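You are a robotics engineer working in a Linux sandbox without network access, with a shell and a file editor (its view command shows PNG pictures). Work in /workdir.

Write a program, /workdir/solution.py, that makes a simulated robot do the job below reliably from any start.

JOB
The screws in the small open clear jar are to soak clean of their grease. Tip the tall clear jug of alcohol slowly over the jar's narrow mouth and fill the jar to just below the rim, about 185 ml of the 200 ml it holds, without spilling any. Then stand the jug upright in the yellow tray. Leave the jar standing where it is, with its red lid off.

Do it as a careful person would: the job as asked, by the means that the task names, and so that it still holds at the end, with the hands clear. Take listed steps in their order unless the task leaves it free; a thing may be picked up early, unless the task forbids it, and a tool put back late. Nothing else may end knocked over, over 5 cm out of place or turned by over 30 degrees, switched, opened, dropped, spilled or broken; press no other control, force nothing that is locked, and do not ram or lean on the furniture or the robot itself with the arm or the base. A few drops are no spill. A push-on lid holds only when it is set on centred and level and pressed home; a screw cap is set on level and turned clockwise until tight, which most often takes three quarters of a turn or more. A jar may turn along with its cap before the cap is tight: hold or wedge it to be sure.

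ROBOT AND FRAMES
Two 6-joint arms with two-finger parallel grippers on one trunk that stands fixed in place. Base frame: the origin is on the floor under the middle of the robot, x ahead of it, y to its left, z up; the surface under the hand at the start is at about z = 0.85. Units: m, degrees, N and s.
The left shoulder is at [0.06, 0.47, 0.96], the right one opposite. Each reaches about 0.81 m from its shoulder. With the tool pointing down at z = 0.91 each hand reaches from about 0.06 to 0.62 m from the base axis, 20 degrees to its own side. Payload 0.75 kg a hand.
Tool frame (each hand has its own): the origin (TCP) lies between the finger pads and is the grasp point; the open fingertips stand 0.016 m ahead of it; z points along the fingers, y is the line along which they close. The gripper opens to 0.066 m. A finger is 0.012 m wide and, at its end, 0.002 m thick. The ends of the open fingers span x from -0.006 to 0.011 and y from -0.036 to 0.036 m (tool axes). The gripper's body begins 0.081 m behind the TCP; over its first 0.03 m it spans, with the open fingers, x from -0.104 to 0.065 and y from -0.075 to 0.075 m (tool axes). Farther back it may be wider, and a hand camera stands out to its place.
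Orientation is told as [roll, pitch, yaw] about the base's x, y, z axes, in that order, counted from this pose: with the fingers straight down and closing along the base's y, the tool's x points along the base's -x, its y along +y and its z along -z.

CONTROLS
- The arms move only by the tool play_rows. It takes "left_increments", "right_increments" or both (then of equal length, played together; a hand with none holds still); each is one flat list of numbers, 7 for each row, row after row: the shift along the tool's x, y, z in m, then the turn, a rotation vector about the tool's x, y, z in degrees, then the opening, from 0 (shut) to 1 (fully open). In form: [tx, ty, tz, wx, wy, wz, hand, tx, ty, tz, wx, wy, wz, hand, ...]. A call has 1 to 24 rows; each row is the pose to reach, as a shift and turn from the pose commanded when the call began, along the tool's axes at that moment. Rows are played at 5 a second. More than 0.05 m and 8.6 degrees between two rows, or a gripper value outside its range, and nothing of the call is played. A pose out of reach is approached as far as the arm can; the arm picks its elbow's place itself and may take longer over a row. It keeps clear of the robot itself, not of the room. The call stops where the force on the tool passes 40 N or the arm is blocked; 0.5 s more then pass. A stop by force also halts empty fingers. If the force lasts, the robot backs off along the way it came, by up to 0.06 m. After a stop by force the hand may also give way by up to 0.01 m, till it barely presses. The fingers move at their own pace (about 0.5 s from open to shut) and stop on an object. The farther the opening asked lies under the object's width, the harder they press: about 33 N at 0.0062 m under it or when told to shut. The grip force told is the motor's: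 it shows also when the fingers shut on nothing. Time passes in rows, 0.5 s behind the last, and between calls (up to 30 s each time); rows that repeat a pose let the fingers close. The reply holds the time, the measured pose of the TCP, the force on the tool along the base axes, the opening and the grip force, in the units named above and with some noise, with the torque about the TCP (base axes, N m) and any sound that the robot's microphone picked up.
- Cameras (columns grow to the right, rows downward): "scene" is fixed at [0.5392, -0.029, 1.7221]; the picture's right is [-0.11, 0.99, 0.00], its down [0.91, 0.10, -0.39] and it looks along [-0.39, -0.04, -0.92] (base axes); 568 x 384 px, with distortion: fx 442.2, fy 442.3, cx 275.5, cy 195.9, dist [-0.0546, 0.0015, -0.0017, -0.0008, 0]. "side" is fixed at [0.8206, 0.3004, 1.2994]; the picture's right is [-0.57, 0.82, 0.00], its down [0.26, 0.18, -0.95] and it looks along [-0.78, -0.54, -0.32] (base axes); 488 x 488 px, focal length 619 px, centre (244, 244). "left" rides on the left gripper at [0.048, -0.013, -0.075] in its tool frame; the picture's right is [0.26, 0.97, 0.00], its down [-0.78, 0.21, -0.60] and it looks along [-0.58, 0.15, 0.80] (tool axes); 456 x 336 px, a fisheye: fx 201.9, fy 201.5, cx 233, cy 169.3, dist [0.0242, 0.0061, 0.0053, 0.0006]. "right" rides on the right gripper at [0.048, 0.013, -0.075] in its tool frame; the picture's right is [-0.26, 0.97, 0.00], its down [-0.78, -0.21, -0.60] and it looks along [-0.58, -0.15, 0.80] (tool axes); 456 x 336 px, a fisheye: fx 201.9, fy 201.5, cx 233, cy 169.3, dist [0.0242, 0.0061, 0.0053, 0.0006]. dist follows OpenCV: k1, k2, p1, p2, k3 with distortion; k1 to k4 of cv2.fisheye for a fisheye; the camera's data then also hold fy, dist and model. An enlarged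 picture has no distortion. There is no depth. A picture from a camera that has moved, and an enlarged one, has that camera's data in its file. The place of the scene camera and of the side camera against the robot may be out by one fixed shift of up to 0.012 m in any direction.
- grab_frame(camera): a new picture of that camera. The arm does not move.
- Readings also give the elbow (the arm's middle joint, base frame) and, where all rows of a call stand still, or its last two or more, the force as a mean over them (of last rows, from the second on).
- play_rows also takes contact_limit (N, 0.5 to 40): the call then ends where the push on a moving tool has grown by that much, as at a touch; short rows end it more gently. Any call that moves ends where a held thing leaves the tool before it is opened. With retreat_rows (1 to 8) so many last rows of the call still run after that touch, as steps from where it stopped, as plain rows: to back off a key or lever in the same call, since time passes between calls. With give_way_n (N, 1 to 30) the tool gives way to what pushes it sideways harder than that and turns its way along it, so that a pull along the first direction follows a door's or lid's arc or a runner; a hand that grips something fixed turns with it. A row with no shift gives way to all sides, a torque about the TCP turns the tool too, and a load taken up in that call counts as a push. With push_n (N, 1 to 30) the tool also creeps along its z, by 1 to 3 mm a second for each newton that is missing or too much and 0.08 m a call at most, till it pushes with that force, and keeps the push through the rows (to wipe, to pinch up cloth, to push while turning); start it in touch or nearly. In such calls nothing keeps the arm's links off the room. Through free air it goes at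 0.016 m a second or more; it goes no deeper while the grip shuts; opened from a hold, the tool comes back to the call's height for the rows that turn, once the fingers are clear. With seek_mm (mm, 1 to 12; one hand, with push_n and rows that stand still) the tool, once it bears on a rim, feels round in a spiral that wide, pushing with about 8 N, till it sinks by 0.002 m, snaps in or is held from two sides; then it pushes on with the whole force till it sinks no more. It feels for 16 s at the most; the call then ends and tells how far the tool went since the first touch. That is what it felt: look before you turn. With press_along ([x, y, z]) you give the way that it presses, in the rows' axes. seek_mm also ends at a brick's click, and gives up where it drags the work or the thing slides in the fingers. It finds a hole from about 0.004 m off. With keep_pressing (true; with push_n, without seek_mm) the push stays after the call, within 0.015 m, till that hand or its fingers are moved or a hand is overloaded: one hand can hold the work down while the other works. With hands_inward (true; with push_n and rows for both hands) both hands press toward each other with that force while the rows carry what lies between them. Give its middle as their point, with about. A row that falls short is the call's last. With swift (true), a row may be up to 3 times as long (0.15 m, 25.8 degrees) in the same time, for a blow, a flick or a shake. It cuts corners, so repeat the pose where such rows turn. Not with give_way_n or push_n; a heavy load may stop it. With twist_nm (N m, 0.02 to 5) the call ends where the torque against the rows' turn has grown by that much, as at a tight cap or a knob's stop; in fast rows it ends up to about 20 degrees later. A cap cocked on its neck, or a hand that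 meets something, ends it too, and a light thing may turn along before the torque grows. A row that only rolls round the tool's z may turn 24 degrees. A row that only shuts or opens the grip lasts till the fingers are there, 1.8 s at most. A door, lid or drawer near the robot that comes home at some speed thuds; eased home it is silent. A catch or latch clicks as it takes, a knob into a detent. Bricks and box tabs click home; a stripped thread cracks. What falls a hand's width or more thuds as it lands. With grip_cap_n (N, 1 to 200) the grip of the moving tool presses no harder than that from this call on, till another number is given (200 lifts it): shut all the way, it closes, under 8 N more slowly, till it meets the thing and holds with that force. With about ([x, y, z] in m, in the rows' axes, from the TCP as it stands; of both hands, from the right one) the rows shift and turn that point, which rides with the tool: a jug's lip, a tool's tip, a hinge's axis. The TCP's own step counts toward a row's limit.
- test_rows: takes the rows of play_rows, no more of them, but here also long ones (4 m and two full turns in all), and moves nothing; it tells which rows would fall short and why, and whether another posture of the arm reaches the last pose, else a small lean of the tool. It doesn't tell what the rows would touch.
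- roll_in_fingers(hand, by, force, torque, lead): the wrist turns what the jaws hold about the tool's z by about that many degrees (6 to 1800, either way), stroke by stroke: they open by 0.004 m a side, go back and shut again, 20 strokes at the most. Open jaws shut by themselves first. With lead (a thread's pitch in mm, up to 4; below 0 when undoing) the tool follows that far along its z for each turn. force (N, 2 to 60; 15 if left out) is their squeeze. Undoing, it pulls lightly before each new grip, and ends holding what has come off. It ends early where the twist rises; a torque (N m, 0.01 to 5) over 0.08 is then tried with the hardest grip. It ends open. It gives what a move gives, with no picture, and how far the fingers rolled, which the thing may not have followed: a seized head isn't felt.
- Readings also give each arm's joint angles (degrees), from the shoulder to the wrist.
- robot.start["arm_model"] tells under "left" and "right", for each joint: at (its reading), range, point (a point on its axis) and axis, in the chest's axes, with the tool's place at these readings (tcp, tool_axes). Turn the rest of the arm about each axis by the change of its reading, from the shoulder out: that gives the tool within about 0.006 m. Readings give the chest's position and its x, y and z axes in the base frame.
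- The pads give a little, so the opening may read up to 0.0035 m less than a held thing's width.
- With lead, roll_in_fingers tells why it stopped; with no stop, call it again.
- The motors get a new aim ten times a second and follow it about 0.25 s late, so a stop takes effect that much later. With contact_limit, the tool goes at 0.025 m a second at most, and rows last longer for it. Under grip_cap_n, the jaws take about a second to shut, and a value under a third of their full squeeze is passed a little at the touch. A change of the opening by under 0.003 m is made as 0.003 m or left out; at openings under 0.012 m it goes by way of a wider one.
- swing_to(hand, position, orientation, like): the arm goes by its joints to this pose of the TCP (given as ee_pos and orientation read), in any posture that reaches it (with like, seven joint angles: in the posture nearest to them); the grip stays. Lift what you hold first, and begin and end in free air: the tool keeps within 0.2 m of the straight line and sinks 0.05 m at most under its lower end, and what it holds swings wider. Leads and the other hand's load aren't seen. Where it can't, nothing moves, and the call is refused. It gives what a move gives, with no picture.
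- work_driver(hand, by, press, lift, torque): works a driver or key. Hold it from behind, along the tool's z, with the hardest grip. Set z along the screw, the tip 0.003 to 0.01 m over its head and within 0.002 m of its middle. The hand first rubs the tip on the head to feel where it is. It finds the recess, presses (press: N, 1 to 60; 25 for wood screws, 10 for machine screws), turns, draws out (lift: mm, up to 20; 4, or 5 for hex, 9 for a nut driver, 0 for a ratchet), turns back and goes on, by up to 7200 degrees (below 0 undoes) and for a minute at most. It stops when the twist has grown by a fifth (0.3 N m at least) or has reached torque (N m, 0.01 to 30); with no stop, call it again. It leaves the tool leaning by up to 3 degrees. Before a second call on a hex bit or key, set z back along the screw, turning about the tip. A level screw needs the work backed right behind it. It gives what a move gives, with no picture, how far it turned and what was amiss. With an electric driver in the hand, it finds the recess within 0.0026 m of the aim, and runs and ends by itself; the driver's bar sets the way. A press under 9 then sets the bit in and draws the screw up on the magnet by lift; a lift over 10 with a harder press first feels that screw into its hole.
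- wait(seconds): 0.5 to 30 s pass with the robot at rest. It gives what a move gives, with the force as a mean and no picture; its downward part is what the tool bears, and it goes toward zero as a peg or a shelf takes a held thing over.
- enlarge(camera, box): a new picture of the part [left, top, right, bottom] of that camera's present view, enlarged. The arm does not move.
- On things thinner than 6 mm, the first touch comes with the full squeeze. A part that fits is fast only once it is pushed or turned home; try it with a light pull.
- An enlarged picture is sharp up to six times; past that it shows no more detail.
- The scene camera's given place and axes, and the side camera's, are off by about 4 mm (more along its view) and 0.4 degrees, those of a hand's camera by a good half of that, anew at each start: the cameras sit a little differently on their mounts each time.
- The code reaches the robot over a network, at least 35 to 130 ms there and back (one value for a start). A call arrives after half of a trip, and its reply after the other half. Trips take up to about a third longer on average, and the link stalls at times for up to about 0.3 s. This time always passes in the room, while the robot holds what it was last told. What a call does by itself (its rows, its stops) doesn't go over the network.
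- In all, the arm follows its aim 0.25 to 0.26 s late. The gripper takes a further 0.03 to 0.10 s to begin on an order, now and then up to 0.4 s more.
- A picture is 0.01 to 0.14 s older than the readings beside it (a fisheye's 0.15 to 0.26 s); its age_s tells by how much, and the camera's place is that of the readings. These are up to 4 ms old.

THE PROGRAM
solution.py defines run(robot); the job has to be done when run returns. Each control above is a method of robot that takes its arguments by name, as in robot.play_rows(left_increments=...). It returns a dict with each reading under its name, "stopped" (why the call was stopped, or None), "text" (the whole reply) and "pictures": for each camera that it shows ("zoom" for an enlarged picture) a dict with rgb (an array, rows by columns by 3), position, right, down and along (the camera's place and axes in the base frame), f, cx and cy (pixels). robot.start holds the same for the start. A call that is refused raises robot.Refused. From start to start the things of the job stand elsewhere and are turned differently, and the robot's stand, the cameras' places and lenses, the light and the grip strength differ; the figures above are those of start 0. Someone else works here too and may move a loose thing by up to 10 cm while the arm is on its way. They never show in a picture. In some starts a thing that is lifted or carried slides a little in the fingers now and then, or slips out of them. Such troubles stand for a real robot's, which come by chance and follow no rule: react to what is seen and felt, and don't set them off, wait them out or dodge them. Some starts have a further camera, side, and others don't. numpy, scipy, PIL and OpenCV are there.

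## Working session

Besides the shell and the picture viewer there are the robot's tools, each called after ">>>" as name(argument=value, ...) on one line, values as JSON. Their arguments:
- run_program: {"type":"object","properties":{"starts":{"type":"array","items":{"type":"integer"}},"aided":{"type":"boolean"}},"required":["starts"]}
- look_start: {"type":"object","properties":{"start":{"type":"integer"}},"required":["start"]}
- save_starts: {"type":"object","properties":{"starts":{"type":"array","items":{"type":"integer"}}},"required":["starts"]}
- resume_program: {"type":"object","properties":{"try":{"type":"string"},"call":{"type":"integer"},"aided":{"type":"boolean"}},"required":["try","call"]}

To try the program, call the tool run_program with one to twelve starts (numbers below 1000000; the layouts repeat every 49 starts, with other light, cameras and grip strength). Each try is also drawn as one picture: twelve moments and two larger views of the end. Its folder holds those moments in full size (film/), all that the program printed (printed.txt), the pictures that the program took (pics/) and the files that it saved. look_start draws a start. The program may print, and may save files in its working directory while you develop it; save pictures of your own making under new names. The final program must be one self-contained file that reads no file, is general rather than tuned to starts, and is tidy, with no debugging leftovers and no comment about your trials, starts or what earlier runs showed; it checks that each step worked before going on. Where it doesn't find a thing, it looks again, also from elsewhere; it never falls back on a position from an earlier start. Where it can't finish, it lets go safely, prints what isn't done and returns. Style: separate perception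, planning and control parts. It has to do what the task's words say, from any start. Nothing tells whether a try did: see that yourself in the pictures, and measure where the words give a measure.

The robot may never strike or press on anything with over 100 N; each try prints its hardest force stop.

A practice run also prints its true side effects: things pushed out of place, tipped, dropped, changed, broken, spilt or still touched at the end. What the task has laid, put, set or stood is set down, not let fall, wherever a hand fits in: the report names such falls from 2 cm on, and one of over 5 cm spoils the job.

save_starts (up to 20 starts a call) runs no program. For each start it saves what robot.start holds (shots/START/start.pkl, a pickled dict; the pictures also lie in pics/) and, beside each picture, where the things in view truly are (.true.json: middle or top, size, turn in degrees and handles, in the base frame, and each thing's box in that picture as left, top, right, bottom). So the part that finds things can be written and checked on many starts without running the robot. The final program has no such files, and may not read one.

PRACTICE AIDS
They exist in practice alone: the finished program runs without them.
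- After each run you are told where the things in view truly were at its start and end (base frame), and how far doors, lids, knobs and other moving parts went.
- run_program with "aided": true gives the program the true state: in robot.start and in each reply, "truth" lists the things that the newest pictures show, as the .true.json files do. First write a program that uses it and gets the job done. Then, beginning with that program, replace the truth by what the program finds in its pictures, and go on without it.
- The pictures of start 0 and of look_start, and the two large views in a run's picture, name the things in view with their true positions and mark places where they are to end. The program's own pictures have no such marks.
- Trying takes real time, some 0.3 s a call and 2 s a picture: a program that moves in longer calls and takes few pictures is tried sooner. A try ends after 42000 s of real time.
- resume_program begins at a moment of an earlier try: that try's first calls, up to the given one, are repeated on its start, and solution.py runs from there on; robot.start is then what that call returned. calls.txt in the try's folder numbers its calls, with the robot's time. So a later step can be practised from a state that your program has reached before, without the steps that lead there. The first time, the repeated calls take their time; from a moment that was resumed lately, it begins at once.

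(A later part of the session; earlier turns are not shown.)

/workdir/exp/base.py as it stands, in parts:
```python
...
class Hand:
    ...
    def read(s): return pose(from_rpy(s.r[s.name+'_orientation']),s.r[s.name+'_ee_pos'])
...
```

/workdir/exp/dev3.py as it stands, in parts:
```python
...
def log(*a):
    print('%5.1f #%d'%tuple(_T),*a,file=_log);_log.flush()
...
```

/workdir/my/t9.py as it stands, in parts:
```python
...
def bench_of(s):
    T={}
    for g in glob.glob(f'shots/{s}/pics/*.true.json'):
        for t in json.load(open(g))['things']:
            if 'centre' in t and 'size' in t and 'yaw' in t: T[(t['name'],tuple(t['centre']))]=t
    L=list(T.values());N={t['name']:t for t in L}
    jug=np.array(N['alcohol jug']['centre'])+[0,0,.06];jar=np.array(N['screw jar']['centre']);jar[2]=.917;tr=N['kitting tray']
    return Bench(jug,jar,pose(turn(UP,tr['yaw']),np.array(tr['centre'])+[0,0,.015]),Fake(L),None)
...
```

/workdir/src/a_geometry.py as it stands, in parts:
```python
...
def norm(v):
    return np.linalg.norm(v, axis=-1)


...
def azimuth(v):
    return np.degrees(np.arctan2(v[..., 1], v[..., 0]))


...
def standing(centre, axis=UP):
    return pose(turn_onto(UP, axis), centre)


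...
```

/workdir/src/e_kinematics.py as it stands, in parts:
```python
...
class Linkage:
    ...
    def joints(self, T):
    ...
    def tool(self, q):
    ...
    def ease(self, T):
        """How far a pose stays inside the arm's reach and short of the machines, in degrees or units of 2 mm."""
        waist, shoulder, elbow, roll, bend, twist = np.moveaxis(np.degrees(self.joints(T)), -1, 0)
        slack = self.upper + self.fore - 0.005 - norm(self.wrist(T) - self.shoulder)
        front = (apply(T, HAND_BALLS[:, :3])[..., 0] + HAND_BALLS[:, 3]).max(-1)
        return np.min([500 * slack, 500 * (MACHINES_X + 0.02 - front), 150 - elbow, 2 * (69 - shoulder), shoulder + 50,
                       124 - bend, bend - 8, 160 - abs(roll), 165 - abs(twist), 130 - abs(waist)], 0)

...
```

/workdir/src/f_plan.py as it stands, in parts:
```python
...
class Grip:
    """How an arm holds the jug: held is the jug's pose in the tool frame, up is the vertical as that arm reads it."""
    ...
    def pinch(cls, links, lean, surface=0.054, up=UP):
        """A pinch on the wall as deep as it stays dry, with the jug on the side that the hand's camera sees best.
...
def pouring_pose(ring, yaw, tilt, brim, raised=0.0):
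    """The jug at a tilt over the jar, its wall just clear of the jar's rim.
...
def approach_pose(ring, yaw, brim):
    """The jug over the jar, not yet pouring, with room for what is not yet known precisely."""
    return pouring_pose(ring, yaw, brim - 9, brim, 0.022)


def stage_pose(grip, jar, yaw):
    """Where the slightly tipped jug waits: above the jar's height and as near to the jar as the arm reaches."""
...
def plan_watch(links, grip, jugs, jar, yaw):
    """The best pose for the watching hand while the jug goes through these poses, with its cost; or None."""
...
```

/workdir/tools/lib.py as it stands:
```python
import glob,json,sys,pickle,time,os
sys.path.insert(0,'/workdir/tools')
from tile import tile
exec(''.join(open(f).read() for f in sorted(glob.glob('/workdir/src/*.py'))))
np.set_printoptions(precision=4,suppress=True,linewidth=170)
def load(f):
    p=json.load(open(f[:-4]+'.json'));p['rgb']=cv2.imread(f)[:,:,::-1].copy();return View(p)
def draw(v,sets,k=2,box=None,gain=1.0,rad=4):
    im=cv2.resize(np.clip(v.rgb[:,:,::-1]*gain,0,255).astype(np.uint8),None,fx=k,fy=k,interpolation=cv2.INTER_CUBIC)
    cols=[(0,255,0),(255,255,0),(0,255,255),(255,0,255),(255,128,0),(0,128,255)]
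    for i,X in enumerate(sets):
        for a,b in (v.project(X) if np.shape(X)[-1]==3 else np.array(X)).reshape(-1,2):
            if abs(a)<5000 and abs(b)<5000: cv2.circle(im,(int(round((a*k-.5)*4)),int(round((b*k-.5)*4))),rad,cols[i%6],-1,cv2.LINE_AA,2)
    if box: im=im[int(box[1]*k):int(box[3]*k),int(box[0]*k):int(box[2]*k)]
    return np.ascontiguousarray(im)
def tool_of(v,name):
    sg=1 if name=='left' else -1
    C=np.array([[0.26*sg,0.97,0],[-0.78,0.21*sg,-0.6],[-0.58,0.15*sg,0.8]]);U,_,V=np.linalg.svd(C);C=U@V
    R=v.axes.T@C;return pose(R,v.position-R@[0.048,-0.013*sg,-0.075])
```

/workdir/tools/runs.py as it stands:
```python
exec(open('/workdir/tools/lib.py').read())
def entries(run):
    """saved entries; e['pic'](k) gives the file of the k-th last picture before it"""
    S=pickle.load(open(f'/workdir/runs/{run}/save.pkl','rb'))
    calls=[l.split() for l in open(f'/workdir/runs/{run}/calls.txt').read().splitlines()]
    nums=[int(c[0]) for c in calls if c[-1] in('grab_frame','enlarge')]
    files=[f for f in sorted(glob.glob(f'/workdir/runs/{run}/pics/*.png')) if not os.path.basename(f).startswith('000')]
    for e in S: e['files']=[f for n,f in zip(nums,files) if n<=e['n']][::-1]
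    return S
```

```bash
cd /workdir; sed -n '6,60p' runs/011_start25/log.txt | cut -c1-190; echo; sed -n '20,45p' runs/011_start20/log.txt | cut -c1-190
```

```text
 16.2 #8 follow right n 21 err [-9.4 12.3 -2.2] 1.0 ease 14 z 1.0338 (0.01s)
 16.2 #9 fit_jug [-2.2  6.9  9.7] lean 3.1 q 0.70 (0.26s)
 16.2 #9 jug_surface 54.0 V 275 score 0.47 (0.01s)
 18.4 #10 follow right n 6 err [ 0.4 -0.9 -2. ] 0.8 ease 36 z 1.0033 (0.01s)
 18.4 #11 fit_jug [-0.7  1.5 -2.8] lean 0.5 q 0.63 (0.11s)
 18.4 #11 jug_surface 54.0 V 275 score 0.47 (0.01s)
 18.4 #11 reach_for offset [-2.9  8.4  6.9] up [-0.05   -0.015   0.9986] V 275 (0.43s)
 21.0 #12 follow right n 9 err [-1.1  1.8  1.4] 0.4 ease 28 z 0.9526 (0.01s)
 21.0 #13 fit_jug [-2.3  0.1 -1.4] lean 1.0 q 0.50 (0.08s)
 22.1 #14 follow right n 2 err [-0.4 -0.5 -0.1] 0.4 ease 28 z 0.9503 (0.00s)
 22.1 #15 fit_jug [-0.  -0.5  0.5] lean 0.2 q 0.53 (0.08s)
 25.1 #18 search_held_jug [-2.5  6.4  0.8] q 0.52 (0.17s)
 25.1 #18 track centre [ -6.4 -35.9 -24.8] axis [-0.481 -0.009 -0.877] depth 25.2 q 0.52 gap 0.0076 tilt 1.1 2 (0.21s)
 27.0 #19 follow right n 5 err [ -0.2  -1.9 -12.1] 1.2 ease 29 z 0.9626 (0.01s)
 27.0 #20 track centre [ -6.9 -37.  -23.6] axis [-0.465 -0.025 -0.885] depth 25.0 q 0.51 gap 0.0068 tilt 0.3 1 (0.04s)
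 28.3 #21 follow right n 3 err [ 0.4 -1.4 -0.2] 0.2 ease 33 z 0.9748 (0.01s)
 28.3 #22 track centre [ -6.9 -36.9 -23.7] axis [-0.465 -0.024 -0.885] depth 25.1 q 0.50 gap 0.0068 tilt 0.3 1 (0.04s)
 28.3 #23 track centre [ -7.  -37.  -23.6] axis [-0.466 -0.024 -0.885] depth 25.0 q 0.50 gap 0.0068 tilt 0.3 1 (0.04s)
 33.3 #26 follow right n 17 err [ 0.  -1.2  4.1] 0.6 ease 13 z 1.0775 (0.01s)
 33.3 #27 track centre [ -7.  -37.2 -23.9] axis [-0.461 -0.022 -0.887] depth 25.3 q 0.52 gap 0.0068 tilt 26.9 27 (0.04s)
 37.6 #28 follow left n 18 err [ -2.6 -10.1  -6.4] 2.3 ease 14 z 1.1207 (0.01s)
 41.8 #29 follow left n 18 err [-2.1 -2.8 -1.1] 0.8 ease 13 z 1.0102 (0.01s)
 41.8 #32 take_places yaw -50.0 brim 54.2 seen [-5.4 -0.8  4. ] [0.0037 0.0024 1.    ] eye 116 0.24 (0.54s)
 44.5 #33 follow right n 7 err [ 2.6 -0.9 -1. ] 1.0 ease 9 z 1.0261 (0.03s)
 44.5 #34 track centre [ -7.8 -36.7 -24.1] axis [-0.459 -0.009 -0.888] depth 25.3 q 0.52 gap 0.0068 tilt 44.1 44 (0.04s)
 44.5 #35 track centre [ -7.8 -36.7 -24. ] axis [-0.46  -0.007 -0.888] depth 25.2 q 0.53 gap 0.0068 tilt 44.1 44 (0.04s)
 44.5 #37 measure 1 exp [  3.6   2.5  51.8  44.1] obs [  0.5  -0.2  53.3  45.0] -> [ -0.2   0.9  53.8  44.7] gap 22.5 hand 3.5 above 0.9 (0.23s)
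 47.5 #38 follow right n 9 err [ 0.5  1.3 -1.9] 0.3 ease 10 z 1.0101 (0.11s)
 47.5 #39 track centre [ -8.  -36.7 -24. ] axis [-0.459 -0.005 -0.889] depth 25.1 q 0.51 gap 0.0066 tilt 48.4 49 (0.04s)
 47.5 #41 measure 1 exp [  0.3   1.9  31.7  49.1] obs [  2.6  -1.4  32.4  49.8] -> [  0.1   2.5  33.7  49.4] gap 11.0 hand 5.0 above 2.8 (0.22s)
 49.7 #42 follow right n 6 err [-0.1  0.9 -6.3] 0.7 ease 13 z 0.9967 (0.07s)
 49.7 #43 track centre [ -8.2 -36.2 -24.4] axis [-0.455  0.004 -0.89 ] depth 25.3 q 0.51 gap 0.0066 tilt 50.7 51 (0.04s)
 49.7 #45 measure 1 exp [  0.5   1.0  18.1  51.7] obs [  1.3   4.0  19.3  51.0] -> [  1.2   2.8  19.1  51.3] gap -0.1 hand 5.5 above 3.0 (0.23s)
 49.7 #45 plan_portion V 275 brim 54.2 start 51.3 peak 71.3 rows 24 amount 120 (0.00s)
 55.7 #46 follow right n 24 err [ 0.3 -0.9 -2.7] 0.9 ease 19 z 1.0047 (0.36s)
 55.7 #50 jar_content expected 120 seen 92 level -32.5 clear 0.40 (0.07s)
 55.7 #51 track centre [-10.5 -34.4 -25.5] axis [-0.441  0.073 -0.895] depth 24.9 q 0.50 gap 0.0062 tilt 55.8 57 (0.05s)
 55.7 #52 measure 1 exp [  0.5   1.3  22.1  56.5] obs [  0.8   3.4  21.9  57.4] -> [  1.7   1.3  21.3  56.7] gap 4.6  (0.16s)
 55.7 #52 plan_portion V 155 brim 65.7 start 56.7 peak 81.0 rows 24 amount 92 (0.00s)
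 62.3 #53 follow right n 24 err [0.1 1.1 4.1] 0.3 ease 23 z 1.0174 (0.38s)
 62.3 #57 jar_content expected 184 seen 200 level 15.5 clear 0.51 (0.08s)
 62.3 #58 track centre [-10.5 -34.5 -25.3] axis [-0.44   0.07  -0.895] depth 24.9 q 0.50 gap 0.006 tilt 69.4 71 (0.05s)
 62.3 #58 tilt after 70.2
 67.3 #59 follow right n 16 err [-1.2 -1.3  4.5] 0.4 ease 17 z 1.0781 (0.22s)
 67.3 #60 track centre [-10.3 -34.7 -25.5] axis [-0.439  0.067 -0.896] depth 25.0 q 0.54 gap 0.006 tilt 27.5 27 (0.05s)
 71.8 #62 follow left n 18 err [-0.3  4.5  0.6] 0.5 ease 13 z 1.1233 (0.15s)
 75.9 #63 follow left n 18 err [-3.5  2.1  1.9] 1.1 ease 14 z 1.1521 (0.13s)
 75.9 #64 newly_yellow 0.00000 (0.09s)
 80.7 #65 follow right n 18 err [-0.3 -0.6  2.2] 0.8 ease 17 z 1.0069 (0.16s)
 80.7 #66 track centre [ -9.9 -34.4 -25.5] axis [-0.44   0.068 -0.895] depth 24.9 q 0.57 gap 0.006 tilt 0.5 1 (0.03s)
 80.7 #67 newly_yellow 0.00000 (0.09s)
 83.0 #68 follow right n 7 err [-0.5  0.2  3.9] 0.8 ease 38 z 0.9721 (0.08s)
 83.0 #69 track centre [ -9.9 -34.4 -25.6] axis [-0.44   0.069 -0.895] depth 24.9 q 0.59 gap 0.006 tilt 0.8 1 (0.03s)
 84.5 #70 follow right n 4 err [ 1.4 -0.7  0.7] 0.1 ease 36 z 0.9653 (0.05s)
 85.9 #71 follow right n 4 err [-0.7  0.2  0.5] 0.3 ease 35 z 0.9572 (0.04s)

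 22.1 #20 track centre [ -1.1 -39.8 -28.9] axis [-0.343 -0.026 -0.939] depth 28.6 q 0.54 gap 0.0054 tilt 1.3 1 (0.04s)
 22.1 #21 track centre [ -1.1 -39.8 -28.9] axis [-0.343 -0.026 -0.939] depth 28.5 q 0.54 gap 0.0054 tilt 1.3 1 (0.04s)
 27.9 #24 follow right n 22 err [ 1.6  0.1 -1.9] 0.7 ease 12 z 1.0705 (0.01s)
 27.9 #25 track centre [ -1.6 -40.  -29.2] axis [-0.302 -0.01  -0.953] depth 28.8 q 0.50 gap 0.0051 tilt 26.8 26 (0.04s)
 32.3 #26 follow left n 18 err [ 5.1  0.1 -6.3] 0.6 ease 14 z 1.1139 (0.01s)
 36.5 #27 follow left n 18 err [ 2.1  1.3 -2.3] 0.3 ease 18 z 1.0079 (0.01s)
 36.5 #30 take_places yaw -50.0 brim 56.9 seen [-5.5  5.4  1.3] [-0.028   0.0072  0.9996] eye 114 0.24 (0.53s)
 39.3 #31 follow right n 8 err [ 1.5 -0.2  1.3] 0.6 ease 13 z 1.0280 (0.01s)
 39.3 #32 track centre [ -1.7 -39.8 -29.9] axis [-0.296 -0.005 -0.955] depth 29.2 q 0.46 gap 0.005 tilt 47.5 47 (0.03s)
 39.3 #33 track centre [ -1.9 -39.8 -29.7] axis [-0.297 -0.004 -0.955] depth 29.1 q 0.46 gap 0.005 tilt 47.5 47 (0.04s)
 39.3 #35 measure 1 exp [  3.2   0.3  50.2  47.5] obs [  6.0  -2.4  51.4  46.6] -> [  5.0   0.6  52.5  46.9] gap 20.2 hand - above 3.5 (0.21s)
 42.5 #36 follow right n 11 err [ 0.   0.2 -1.4] 0.3 ease 20 z 1.0116 (0.09s)
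 42.5 #37 track centre [ -1.6 -40.2 -29.8] axis [-0.291 -0.006 -0.957] depth 29.2 q 0.45 gap 0.005 tilt 52.4 51 (0.03s)
 42.5 #39 measure 1 exp [  1.6  -0.1  29.3  51.8] obs [ -1.1   3.9  29.2  51.8] -> [ -0.2   1.6  28.9  51.8] gap 8.9 hand -0.5 above 2.8 (0.20s)
 44.9 #40 follow right n 7 err [-0.1  0.2  1.8] 0.6 ease 25 z 1.0091 (0.08s)
 44.9 #41 track centre [ -0.8 -40.3 -30.2] axis [-0.282 -0.009 -0.959] depth 29.5 q 0.44 gap 0.005 tilt 55.6 54 (0.03s)
 44.9 #43 measure 1 exp [  1.6  -0.2  22.6  55.0] obs [  0.6   4.0  23.3  54.4] -> [  1.5   1.0  22.5  54.7] gap 4.5 hand -2.0 above 1.8 (0.19s)
 44.9 #43 plan_portion V 249 brim 56.9 start 54.7 peak 73.7 rows 24 amount 120 (0.00s)
 50.6 #44 follow right n 24 err [-0.  -0.3 -7.3] 1.1 ease 28 z 1.0066 (0.33s)
 50.6 #48 jar_content expected 120 seen 86 level -34.5 clear 0.34 (0.08s)
 50.6 #49 track centre [ -3.3 -39.1 -30.7] axis [-0.276  0.035 -0.961] depth 29.1 q 0.40 gap 0.0046 tilt 61.1 59 (0.05s)
 50.6 #50 measure 1 exp [ -0.2   1.5  13.7  60.2] obs [  0.5   4.1  14.1  59.9] -> [  1.2   1.5  13.2  60.2] gap -0.3  (0.13s)
 50.6 #50 plan_portion V 129 brim 68.3 start 60.2 peak 84.0 rows 24 amount 90 (0.00s)
 56.8 #51 follow right n 24 err [ 1.9 -0.4  3.2] 0.2 ease 32 z 1.0235 (0.35s)
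 56.8 #55 jar_content expected 176 seen 179 level 2.5 clear 0.40 (0.06s)
 56.8 #56 track centre [ -5.7 -37.1 -31.1] axis [-0.26   0.075 -0.963] depth 28.6 q 0.40 gap 0.0042 tilt 71.8 70 (0.05s)
```

View /workdir/runs/011_start2/film.png

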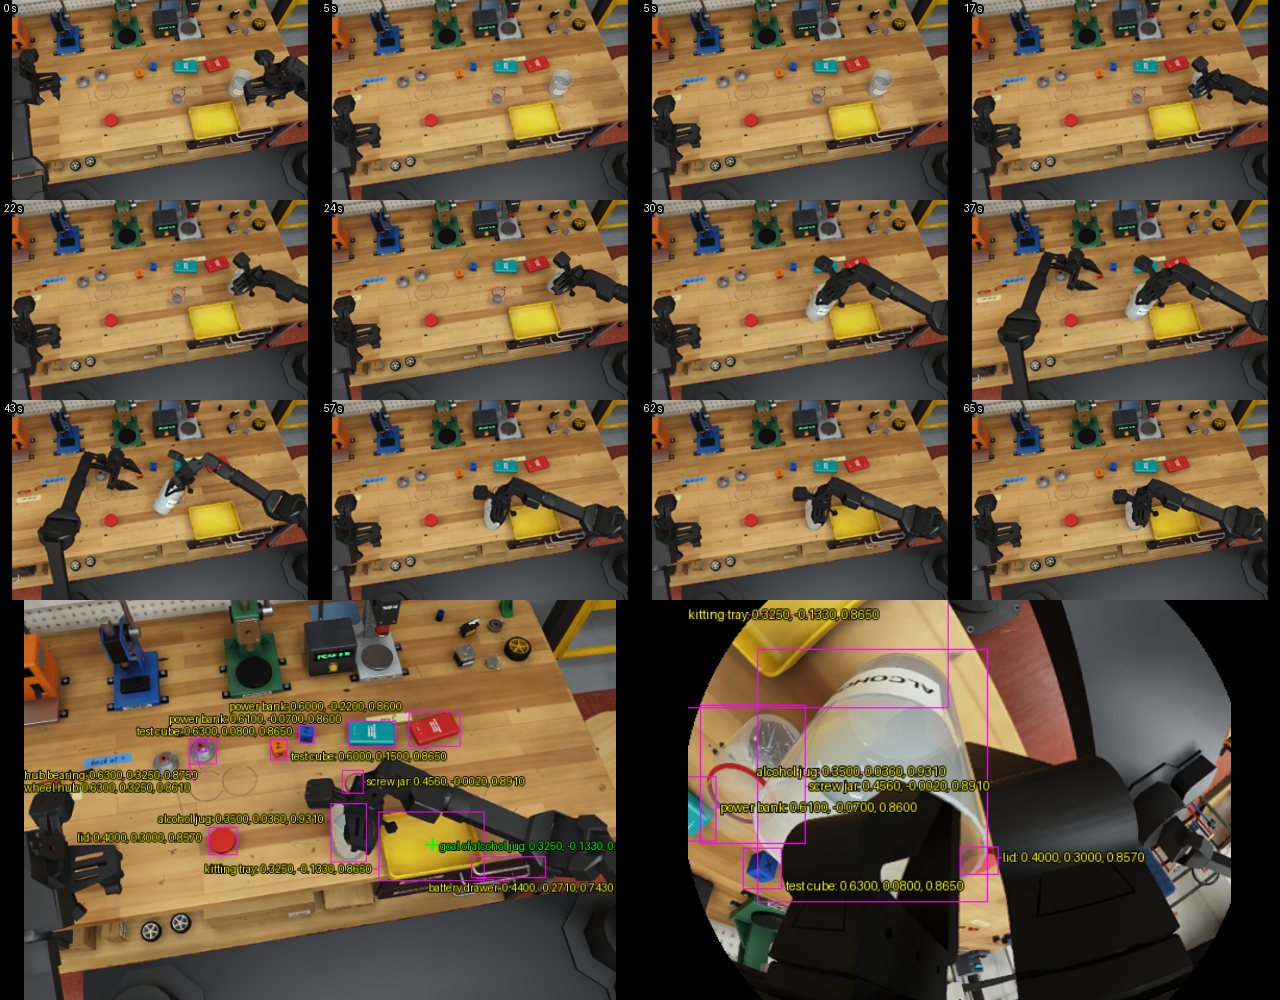

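```bash
cd /workdir; cat > my/x1.py <<'E'
exec(open('/workdir/tools/runs.py').read())
np.set_printoptions(precision=2,suppress=True,linewidth=200)
for run in sys.argv[1:]:
    S=entries(run);print(run)
    for e in S:
        if e['kind']=='play' and e['gap']<0.02:
            c=np.degrees(e['c']);q=np.degrees(e['q']);q0=np.degrees(e['q0']);c0=np.degrees(e['c0'])
            print('#%d'%e['n'],e['name'][0],len(c),'q',q[1:3],'dq',(q-q0)[:3],'lag',c[-1]-q,'F',e['force'],'| sh cmd-q0',(c[:,1]-q0[1])[np.unique(np.linspace(0,len(c)-1,7).astype(int))])
E
python my/x1.py 011_start25 011_start20 011_start2 | cut -c1-250
```

```text
011_start25
#17 r 3 q [27.42 84.37] dq [-0.02 -0.07  0.05] lag [ 0.13 -0.57  0.31 -0.32 -0.09  0.34] F [7.4, 7.7, 3.8] | sh cmd-q0 [-0.65 -0.65 -0.65]
#19 r 5 q [27.   82.09] dq [-0.13 -0.58 -1.97] lag [ 0.16 -2.21 -0.94 -0.26  0.27 -0.14] F [-0.1, -0.4, -13.7] | sh cmd-q0 [-1.43 -1.83 -2.3  -2.66 -2.79]
#21 r 3 q [26.28 80.69] dq [-0.17 -0.82 -1.1 ] lag [ 0.18 -2.07 -1.18 -0.4   0.39 -0.03] F [-0.1, 0.4, -13.7] | sh cmd-q0 [-2.38 -2.73 -2.89]
#26 r 17 q [43.2  35.98] dq [ 14.24  16.8  -44.37] lag [ 0.1   0.06 -0.57  0.36 -0.3  -0.02] F [-13.7, -26.2, -14.5] | sh cmd-q0 [-2.19  0.22  1.74  5.52  9.25 14.81 16.86]
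#33 r 7 q [53.53 33.08] dq [-9.73 10.   -2.3 ] lag [-0.18  0.32 -1.3   0.53 -0.08  0.13] F [-21.2, -25.0, -8.7] | sh cmd-q0 [ 0.32  1.18  2.81  5.1   7.61  9.57 10.32]
#38 r 9 q [53.73 37.25] dq [-1.66 -0.12  4.87] lag [-0.15 -2.27  0.38  0.72 -0.51 -0.17] F [19.5, 24.7, 1.1] | sh cmd-q0 [ 0.   -1.44 -1.95 -2.23 -2.32 -2.38 -2.38]
#42 r 6 q [53.67 40.92] dq [-0.98 -0.29  4.13] lag [-0.19 -2.95  0.78  0.85 -0.8  -0.35] F [23.7, 27.5, -0.3] | sh cmd-q0 [-2.35 -2.57 -2.84 -3.08 -3.24 -3.24]
#46 r 24 q [52.19 46.36] dq [-2.27 -1.61  5.7 ] lag [ 0.22 -2.73 -0.81 -0.07 -0.25  0.14] F [1.6, 0.9, -10.1] | sh cmd-q0 [-4.26 -4.42 -3.04 -2.17 -1.9  -1.54 -4.34]
#53 r 24 q [53.09 49.6 ] dq [-3.26  0.79  3.77] lag [ 0.18 -2.75 -0.12  0.14 -0.43 -0.36] F [-0.2, -1.4, -10.8] | sh cmd-q0 [-2.8  -0.5   0.23  0.81  1.48  2.24 -1.96]
#59 r 16 q [40.63 41.5 ] dq [ 15.46 -12.42  -7.9 ] lag [ 0.15 -2.19 -0.3   0.09  0.22 -0.19] F [7.6, 10.1, -2.4] | sh cmd-q0 [ -2.97  -4.61  -8.33 -10.4  -12.48 -13.63 -14.61]
#65 r 18 q [28.24 70.87] dq [  8.89 -12.57  29.73] lag [ 0.09 -1.9   0.46  0.26 -0.56 -0.36] F [9.4, 21.7, 2.8] | sh cmd-q0 [ -2.37   0.12  -1.43  -4.85  -9.34 -13.08 -14.47]
#68 r 7 q [29.53 75.9 ] dq [-0.32  1.05  5.43] lag [-0.14  0.56  0.32  0.22 -0.36 -0.12] F [0.8, 4.2, 6.3] | sh cmd-q0 [-2.14 -0.62  0.59  0.92  1.26  1.52  1.61]
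#70 r 4 q [30.1  76.39] dq [-0.22  0.43  0.81] lag [-0.07  0.62  0.35  0.12 -0.45 -0.19] F [0.5, 4.0, 7.3] | sh cmd-q0 [0.68 0.8  0.92 1.05]
#71 r 4 q [30.68 77.07] dq [0.38 0.58 0.68] lag [ 0.06  0.57  0.46  0.76 -0.57 -0.73] F [0.8, 2.2, 7.0] | sh cmd-q0 [0.75 0.88 1.01 1.14]
#72 r 4 q [30.88 77.37] dq [-0.11  0.2   0.3 ] lag [-0.26  0.92  0.91  0.58 -0.79 -0.38] F [2.2, 7.9, 16.7] | sh cmd-q0 [0.7  0.84 0.98 1.12]
#73 r 4 q [30.76 77.79] dq [-0.05 -0.12  0.42] lag [-0.24  1.62  1.21  0.56 -0.8  -0.18] F [0.2, 6.8, 22.6] | sh cmd-q0 [1.06 1.21 1.36 1.5 ]
#74 r 3 q [30.73 77.85] dq [ 0.07 -0.02  0.06] lag [-0.31  1.65  1.15  1.06 -0.63 -0.62] F [-0.8, -1.4, 0.3] | sh cmd-q0 [1.62 1.62 1.62]
011_start20
#15 r 3 q [20.7  90.99] dq [-0.01 -0.03  0.08] lag [-0.17  0.31  0.24 -0.24 -0.02  0.08] F [2.0, 2.9, 7.9] | sh cmd-q0 [0.28 0.28 0.28]
#17 r 5 q [19.68 88.34] dq [ 0.02 -1.07 -2.65] lag [-0.06 -2.02 -0.26 -0.13 -0.52 -0.25] F [-0.2, -0.1, -12.7] | sh cmd-q0 [-1.2  -2.17 -2.62 -2.97 -3.1 ]
#19 r 2 q [19.49 87.72] dq [ 0.23 -0.24 -0.71] lag [-0.09 -2.1  -0.24 -0.14 -0.41 -0.25] F [-0.8, 0.2, -12.2] | sh cmd-q0 [-2.18 -2.34]
#24 r 22 q [43.12 35.71] dq [ 18.81  23.58 -52.01] lag [-0.21 -0.35 -0.03  0.66 -0.42  0.24] F [-15.6, -25.0, -14.2] | sh cmd-q0 [-2.15  0.85  3.33  5.8  11.34 18.03 23.23]
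#31 r 8 q [47.03 44.56] dq [-10.58   3.83   8.92] lag [-0.21 -0.07  0.54  0.97 -0.53 -0.71] F [2.9, 3.6, 4.1] | sh cmd-q0 [-0.43 -1.8  -0.19  0.67  1.74  2.79  3.76]
#36 r 11 q [47.32 49.42] dq [-1.28  0.3   4.77] lag [-0.27 -0.1   0.41  1.22 -0.26 -0.7 ] F [4.5, 3.8, 4.0] | sh cmd-q0 [-0.07 -0.07 -0.07  0.    0.    0.11  0.2 ]
#40 r 7 q [47.55 51.11] dq [-1.3   0.14  1.75] lag [-0.21 -2.3   1.15  1.29 -0.29 -0.66] F [12.8, 16.2, -0.7] | sh cmd-q0 [-0.18 -0.18 -1.55 -2.16 -2.16 -2.16 -2.16]
#44 r 24 q [47.92 55.1 ] dq [-1.93  0.34  4.07] lag [ 0.14 -2.49 -0.6   0.34 -0.32  0.11] F [0.5, -0.9, -10.0] | sh cmd-q0 [-2.34 -0.96  0.01  0.33  0.72  1.19 -2.15]
#51 r 24 q [48.95 58.09] dq [-3.24  0.96  3.16] lag [ 0.32 -2.52 -0.04  0.39 -0.55 -0.29] F [-1.1, -2.5, -8.8] | sh cmd-q0 [-2.77 -0.23  0.69  1.37  2.14  2.98 -1.55]
#57 r 16 q [43.54 35.54] dq [ 15.51  -5.48 -22.07] lag [ 0.27 -2.39 -0.02 -0.06 -0.21 -0.02] F [-2.1, -3.7, -10.1] | sh cmd-q0 [-2.61 -3.31 -4.97 -5.98 -7.08 -7.58 -7.87]
#63 r 16 q [10.92 90.97] dq [  4.4  -32.64  55.37] lag [ 0.03 -1.37  0.49  0.17 -0.55 -0.6 ] F [8.0, 13.4, 2.6] | sh cmd-q0 [ -2.5   -3.55  -9.18 -15.81 -25.85 -30.9  -34.01]
#66 r 6 q [15.16 92.54] dq [1.68 4.25 1.48] lag [ 0.29  0.32  0.45 -0.22 -0.18  0.31] F [1.7, 2.4, 5.6] | sh cmd-q0 [0.17 1.55 2.51 3.52 4.28 4.57]
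#68 r 4 q [15.33 93.93] dq [0.3  0.27 1.24] lag [ 0.14  0.49  0.25 -0.07 -0.23  0.09] F [1.8, 1.8, 5.1] | sh cmd-q0 [0.43 0.54 0.65 0.77]
#69 r 4 q [15.85 94.55] dq [-0.1   0.52  0.62] lag [-0.33  0.46  0.62  0.53 -0.47 -0.72] F [-0.2, 3.7, 8.5] | sh cmd-q0 [0.61 0.73 0.85 0.98]
#70 r 4 q [15.65 95.1 ] dq [-0.02 -0.19  0.55] lag [-0.32  1.17  1.03  0.27 -0.68 -0.65] F [0.4, 7.0, 21.6] | sh cmd-q0 [0.59 0.71 0.85 0.98]
#71 r 3 q [16.28 95.75] dq [-0.2   0.62  0.65] lag [-0.12  0.55  0.39  0.28 -0.21 -0.47] F [0.6, 2.8, 6.6] | sh cmd-q0 [1.17 1.17 1.17]
011_start2
#17 r 3 q [17.2  99.83] dq [ 0.09  0.   -0.18] lag [ 0.26  0.63 -0.12 -0.47 -0.19  0.63] F [-8.4, -6.7, 1.3] | sh cmd-q0 [0.63 0.63 0.63]
#19 r 7 q [15.27 96.58] dq [ 0.38 -1.93 -3.25] lag [-0.05 -1.9  -0.74 -0.4  -0.23 -0.33] F [0.5, 0.2, -14.2] | sh cmd-q0 [-0.82 -1.83 -2.37 -2.93 -3.4  -3.72 -3.83]
#21 r 2 q [14.94 96.31] dq [ 0.06 -0.29 -0.28] lag [-0.05 -1.84 -0.87 -0.43 -0.19 -0.23] F [-0.1, 0.1, -13.5] | sh cmd-q0 [-2.02 -2.13]
#26 r 23 q [41.53 37.45] dq [ 20.27  26.57 -58.85] lag [-0.02  0.   -0.69  0.47 -0.09 -0.18] F [-18.4, -24.3, -15.9] | sh cmd-q0 [-0.4   2.59  7.95 12.76 16.85 23.15 26.57]
#33 r 7 q [60.67 19.81] dq [-10.03  19.13 -17.55] lag [-0.13 -0.09 -0.83  0.57  0.06 -0.15] F [-27.2, -25.9, -11.3] | sh cmd-q0 [ 0.58  2.36  5.35  9.36 13.81 17.52 19.04]
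#46 r 4 q [58.14 24.8 ] dq [-0.01  1.4  -3.87] lag [ 0.1  -0.75 -1.34  0.13  0.47  0.46] F [-20.4, -30.0, -12.8] | sh cmd-q0 [-0.01  0.21  0.51  0.65]
#48 r 2 q [58.59 21.89] dq [-0.    0.95 -3.78] lag [ 0.12 -1.07 -0.63  0.12  0.07  0.28] F [-21.3, -31.2, -13.1] | sh cmd-q0 [-0.47 -0.13]
#52 r 2 q [58.4  23.91] dq [-0.09  1.34 -2.07] lag [ 0.22 -2.07 -0.29  0.07 -0.13 -0.23] F [-20.5, -31.6, -12.8] | sh cmd-q0 [-0.91 -0.74]
#54 r 2 q [58.68 21.75] dq [-0.04  0.68 -2.82] lag [ 0.27 -2.17 -0.18  0.04 -0.18 -0.18] F [-20.1, -30.4, -12.4] | sh cmd-q0 [-1.81 -1.49]
```

```bash
cd /workdir; cat > my/x2.py <<'E'
exec(open('/workdir/tools/runs.py').read())
import re
rows=[]
for run in sorted(glob.glob('runs/009*')+glob.glob('runs/010*')+glob.glob('runs/011*')):
    S=pickle.load(open(run+'/save.pkl','rb'))
    for e in S:
        if e['kind']=='play':
            rows.append((np.degrees(e['q'][2]),norm(np.array(e['force'])),e['gap']<0.02,run[5:],e['n']))
for lo in range(15,120,5):
    for held in(True,False):
        r=sorted([x for x in rows if lo<=x[0]<lo+5 and x[2]==held],key=lambda x:-x[1])
        if r: print(lo,'held' if held else 'free',len(r),[(round(x[1]),x[3][2:],x[4]) for x in r[:3]],end='  ')
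    print()
# lean loss
for run in sorted(glob.glob('runs/009*')+glob.glob('runs/011*')):
    L=open(run+'/log.txt').read().split('plan_leg')[1:]
    for l in L:
        a=re.findall(r'track centre .*?axis \[ *(\S+) +(\S+) +(\S+) *\] depth (\S+) q \S+ gap (\S+)',l)
        if a and 'pours True' in l[:60]:
            a=np.array(a,float);print(run[5:],l[:22],'lean',np.round(np.degrees(np.arcsin(np.abs(a[[0,2,len(a)//3,len(a)//2,-1],0])))),'pitch',np.round(np.degrees(np.arcsin(a[[0,2,len(a)//3,len(a)//2,-1],1]))),'gap',a[[0,-1],4],'depth',a[[0,-1],3])
E
python my/x2.py
```

```text
15 held 1 [(39, '1_start2', 33)]  
20 held 5 [(40, '1_start2', 48), (40, '1_start2', 52), (38, '1_start2', 54)]  
25 held 3 [(35, '0_start53', 23), (35, '9_start9', 107), (8, '1_start12', 61)]  
30 held 28 [(37, '1_start12', 63), (34, '9_start0', 287), (34, '1_start25', 33)]  30 free 6 [(28, '1_start3', 31), (22, '9_start3', 29), (22, '9_start9', 86)]  
35 held 65 [(35, '0_start543', 23), (35, '9_start9', 83), (35, '0_start151', 23)]  35 free 4 [(31, '9_start9', 26), (25, '1_start25', 29), (24, '9_start3', 332)]  
40 held 36 [(36, '1_start25', 42), (32, '9_start9', 46), (32, '9_start12', 57)]  40 free 8 [(25, '1_start12', 47), (23, '1_start12', 68), (23, '9_start12', 42)]  
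45 held 63 [(32, '9_start9', 112), (31, '9_start0', 172), (31, '9_start9', 173)]  45 free 45 [(28, '9_start20', 26), (27, '9_start9', 324), (25, '1_start20', 27)]  
50 held 77 [(31, '9_start9', 290), (30, '9_start9', 114), (30, '9_start9', 350)]  50 free 26 [(24, '9_start9', 368), (23, '9_start9', 431), (23, '9_start9', 131)]  
55 held 106 [(29, '1_start102', 35), (28, '0_start445', 30), (28, '9_start9', 175)]  55 free 70 [(23, '9_start0', 74), (23, '9_start9', 374), (22, '9_start9', 435)]  
60 held 77 [(27, '0_start151', 30), (27, '1_start102', 40), (27, '0_start200', 30)]  60 free 28 [(21, '1_start25', 62), (21, '9_start9', 109), (21, '9_start9', 49)]  
65 held 58 [(26, '9_start4', 26), (26, '0_start53', 37), (26, '1_start102', 44)]  65 free 66 [(21, '1_start9', 64), (20, '9_start9', 25), (20, '0_start53', 10)]  
70 held 92 [(25, '1_start494', 40), (25, '0_start494', 33), (25, '1_start4', 42)]  70 free 78 [(20, '1_start0', 14), (20, '9_start9', 170), (20, '9_start9', 409)]  
75 held 88 [(24, '0_start4', 69), (24, '0_start151', 43), (24, '1_start25', 73)]  75 free 96 [(18, '0_start53', 14), (18, '9_start0', 289), (18, '9_start0', 227)]  
80 held 89 [(25, '0_start396', 67), (24, '0_start53', 69), (24, '1_start102', 79)]  80 free 51 [(18, '1_start21', 14), (18, '0_start200', 53), (18, '0_start249', 56)]  
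85 held 80 [(27, '0_start445', 67), (27, '0_start298', 68), (27, '0_start200', 67)]  85 free 92 [(17, '9_start25', 29), (16, '0_start151', 26), (16, '9_start4', 88)]  
90 held 39 [(19, '1_start0', 71), (16, '9_start20', 100), (16, '1_start20', 63)]  90 free 173 [(16, '9_start2', 37), (16, '1_start21', 1), (16, '9_start2', 68)]  
95 held 29 [(27, '1_start0', 72), (24, '9_start0', 406), (23, '9_start20', 107)]  95 free 31 [(17, '1_start9', 14), (16, '9_start2', 8), (16, '1_start9', 16)]  
100 held 1 [(16, '1_start9', 67)]  100 free 12 [(14, '1_start2', 14), (9, '9_start25', 91), (8, '9_start25', 67)]  
105 held 1 [(6, '1_start9', 70)]  105 free 2 [(8, '1_start9', 79), (8, '1_start9', 78)]  
110 held 5 [(32, '1_start9', 75), (20, '1_start9', 74), (7, '1_start9', 72)]  110 free 1 [(5, '1_start9', 77)]  

009_start0  right lean 20 pours T lean [15. 15. 15. 15. 14.] pitch [2. 1. 1. 1. 0.] gap [0.0033 0.003 ] depth [29.1 29.4]
009_start0  right lean 20 pours T lean [18. 19. 18. 18. 17.] pitch [3. 2. 2. 2. 2.] gap [0.0036 0.0033] depth [24.8 25. ]
009_start0  right lean 20 pours T lean [17. 15. 15. 15. 15.] pitch [ 2. -0. -0. -1. -0.] gap [0.0036 0.003 ] depth [30.8 30.5]
009_start0  right lean 20 pours T lean [19. 17. 16. 16. 16.] pitch [-0. -0.  0.  0. -0.] gap [0.005 0.003] depth [28.5 29.5]
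009_start0  right lean 20 pours T lean [18. 18. 17. 17. 17.] pitch [3. 3. 4. 4. 4.] gap [0.0046 0.0043] depth [36.4 31.3]
009_start0  right lean 20 pours T lean [19. 19. 18. 18. 17.] pitch [-1. -1.  0.  1.  0.] gap [0.0059 0.005 ] depth [29.2 29.5]
009_start12  left lean 0 pours Tru lean [1. 1. 2. 2. 2.] pitch [2. 2. 2. 2. 2.] gap [0.0042 0.0025] depth [33.7 16.8]
009_start2  right lean 30 pours T lean [27. 27. 28. 28. 27.] pitch [-0. -3. -0. -0. -3.] gap [0.0046 0.0044] depth [14.2 14.5]
009_start2  right lean 30 pours T lean [28. 26. 28. 28. 26.] pitch [-1. -4. -1. -1. -4.] gap [0.004  0.0038] depth [-0.4 -0.3]
009_start2  right lean 30 pours T lean [26. 27. 27. 27. 27.] pitch [-0. -2. -0. -0. -2.] gap [0.0044 0.0044] depth [-0.3 -0.4]Traceback (most recent call last):
  File "/workdir/my/x2.py", line 20, in <module>
    a=np.array(a,float);print(run[5:],l[:22],'lean',np.round(np.degrees(np.arcsin(np.abs(a[[0,2,len(a)//3,len(a)//2,-1],0])))),'pitch',np.round(np.degrees(np.arcsin(a[[0,2,len(a)//3,len(a)//2,-1],1]))),'gap',a[[0,-1],4],'depth',a[[0,-1],3])
                                                                                         ~^^^^^^^^^^^^^^^^^^^^^^^^^^^^^^^^
IndexError: index 2 is out of bounds for axis 0 with size 2
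```

```bash
cd /workdir; cat > my/x3.py <<'E'
src=open('my/t9.py').read().split("if __name__")[0];exec(src)
for s in map(int,sys.argv[1:]):
    b=bench_of(s);out=[]
    for name in('right','left'):
        L=LK[name];o=LK['left' if name=='right' else 'right']
        if L.side*b.jar[1]<-0.06: continue
        for lean in(0,15):
            g=Grip.pinch(L,lean);ring=standing(b.jar);tilts=np.linspace(49,82,8);txt=''
            az=azimuth(L.shoulder-b.jar)
            for d in range(-100,101,20):
                yaw=az+d
                jugs=np.concatenate([[approach_pose(ring,yaw,52)],pouring_pose(ring,yaw,tilts,52)]);T=g.tool(jugs);q=np.degrees(L.joints(T))
                rate=np.abs(np.diff(q[1:],axis=0)).max()/(tilts[1]-tilts[0])
                ok=L.ease(T).min()>=8
                w=plan_watch(o,g,np.concatenate([[stage_pose(g,b.jar,yaw)],jugs[::2]]),b.jar,yaw) if ok else None
                txt+=('%3d/%.1f%s'%(q[:,2].min(),min(rate,9.9),'w' if w else ' ') if ok else '    .   ')+' '
            print('%2d'%s,'%.2f %5.2f'%tuple(b.jar[:2]),name[0],'%2d'%lean,txt)
E
python my/x3.py 1 2 11 16 21 22 25 27 29 30 32 20 0 9
```

```text
 1 0.50  0.02 r  0     .        .        .        .        .        .        .        .        .        .        .    
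 1 0.50  0.02 r 15     .        .        .        .        .        .        .        .        .        .        .    
 1 0.50  0.02 l  0     .        .        .        .        .        .        .        .        .        .        .    
 1 0.50  0.02 l 15     .        .        .        .        .        .        .        .        .        .        .    
 2 0.46  0.00 r  0     .        .        .        .        .        .        .        .        .        .        .    
 2 0.46  0.00 r 15     .        .        .        .        .        .        .        .        .        .        .    
 2 0.46  0.00 l  0     .        .        .        .        .        .        .        .        .        .        .    
 2 0.46  0.00 l 15     .        .        .        .        .        .        .        .        .        .        .    
11 0.48  0.05 r  0     .        .        .        .        .        .        .        .        .        .        .    
11 0.48  0.05 r 15     .        .        .        .        .        .        .        .        .        .        .    
11 0.48  0.05 l  0     .        .        .        .        .        .        .        .        .        .        .    
11 0.48  0.05 l 15     .     30/1.2   37/1.7w  39/3.4w     .        .        .        .        .        .        .    
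16 0.45  0.01 r  0     .        .        .        .        .        .        .        .        .        .        .    
16 0.45  0.01 r 15     .        .        .        .        .        .        .        .        .        .        .    
16 0.45  0.01 l  0     .        .        .        .        .        .        .        .        .        .        .    
16 0.45  0.01 l 15     .        .     34/1.7w  35/3.4w     .        .        .        .        .        .        .    
21 0.49 -0.01 r  0     .        .        .        .        .        .        .        .        .        .        .    
21 0.49 -0.01 r 15     .        .        .        .        .        .        .        .        .        .        .    
21 0.49 -0.01 l  0     .        .        .        .        .        .        .        .        .        .        .    
21 0.49 -0.01 l 15     .        .        .        .        .        .        .        .        .        .        .    
22 0.47  0.10 l  0     .        .     39/1.3w  46/2.0w  50/4.0w     .        .        .        .        .        .    
22 0.47  0.10 l 15  44/0.9w  53/1.2w  57/1.8w  58/3.5w     .        .        .        .        .        .        .    
25 0.44  0.04 r  0     .        .        .        .        .        .        .        .        .        .        .    
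25 0.44  0.04 r 15     .        .        .        .        .        .        .        .        .        .        .    
25 0.44  0.04 l  0     .        .        .     37/2.0w  43/3.9w     .        .        .        .        .        .    
25 0.44  0.04 l 15  35/0.9w  46/1.2w  51/1.8w  52/3.4w     .        .        .        .        .        .        .    
27 0.53 -0.05 r  0     .        .        .        .        .        .        .        .        .        .        .    
27 0.53 -0.05 r 15     .        .        .        .        .        .        .        .        .        .        .    
27 0.53 -0.05 l  0     .        .        .        .        .        .        .        .        .        .        .    
27 0.53 -0.05 l 15     .        .        .        .        .        .        .        .        .        .        .    
29 0.45  0.03 r  0     .        .        .        .        .        .        .        .        .        .        .    
29 0.45  0.03 r 15     .        .        .        .        .        .        .        .        .        .        .    
29 0.45  0.03 l  0     .        .        .        .     32/4.0w     .        .        .        .        .        .    
29 0.45  0.03 l 15     .     36/1.2w  42/1.7w  44/3.4w     .        .        .        .        .        .        .    
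30 0.40  0.08 l  0  38/0.9w  47/1.0w  54/1.3w  60/2.0w  63/3.9w     .        .        .        .        .        .    
30 0.40  0.08 l 15  58/0.9w  65/1.2w  69/1.8w  70/3.6w     .        .        .        .        .        .        .    
32 0.46  0.06 l  0     .        .        .     34/2.0w  40/3.9w     .        .        .        .        .        .    
32 0.46  0.06 l 15     .     43/1.2w  49/1.8w  50/3.4w     .        .        .        .        .        .        .    
20 0.40  0.01 r  0     .        .        .        .        .        .     31/4.0w     .        .        .        .    
20 0.40  0.01 r 15     .        .        .        .        .        .        .     42/3.4w  41/1.7w  35/1.2w     .    
20 0.40  0.01 l  0     .        .     30/1.3w  39/2.0w  44/3.9w     .        .        .        .        .        .    
20 0.40  0.01 l 15  36/0.9w  47/1.2w  52/1.8w  53/3.4w     .        .        .        .        .        .        .    
 0 0.35  0.03 r  0     .        .        .        .        .        .     38/3.9w  33/2.0w     .        .        .    
 0 0.35  0.03 r 15     .        .        .        .        .        .        .     49/3.4w  47/1.8w  42/1.2w     .    
 0 0.35  0.03 l  0  32/0.9w  43/1.0w  50/1.3w  56/2.0w  60/4.0w     .        .        .        .        .        .    
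 0 0.35  0.03 l 15  55/0.9w  62/1.2w  66/1.8w  67/3.6w     .        .        .        .        .        .        .    
 9 0.42 -0.07 r  0     .        .        .        .        .        .     55/4.0w  51/2.0w  45/1.3w  36/1.0w     .    
 9 0.42 -0.07 r 15     .        .        .        .        .        .        .     63/3.5w  61/1.8w  57/1.2w  49/0.9w 
```

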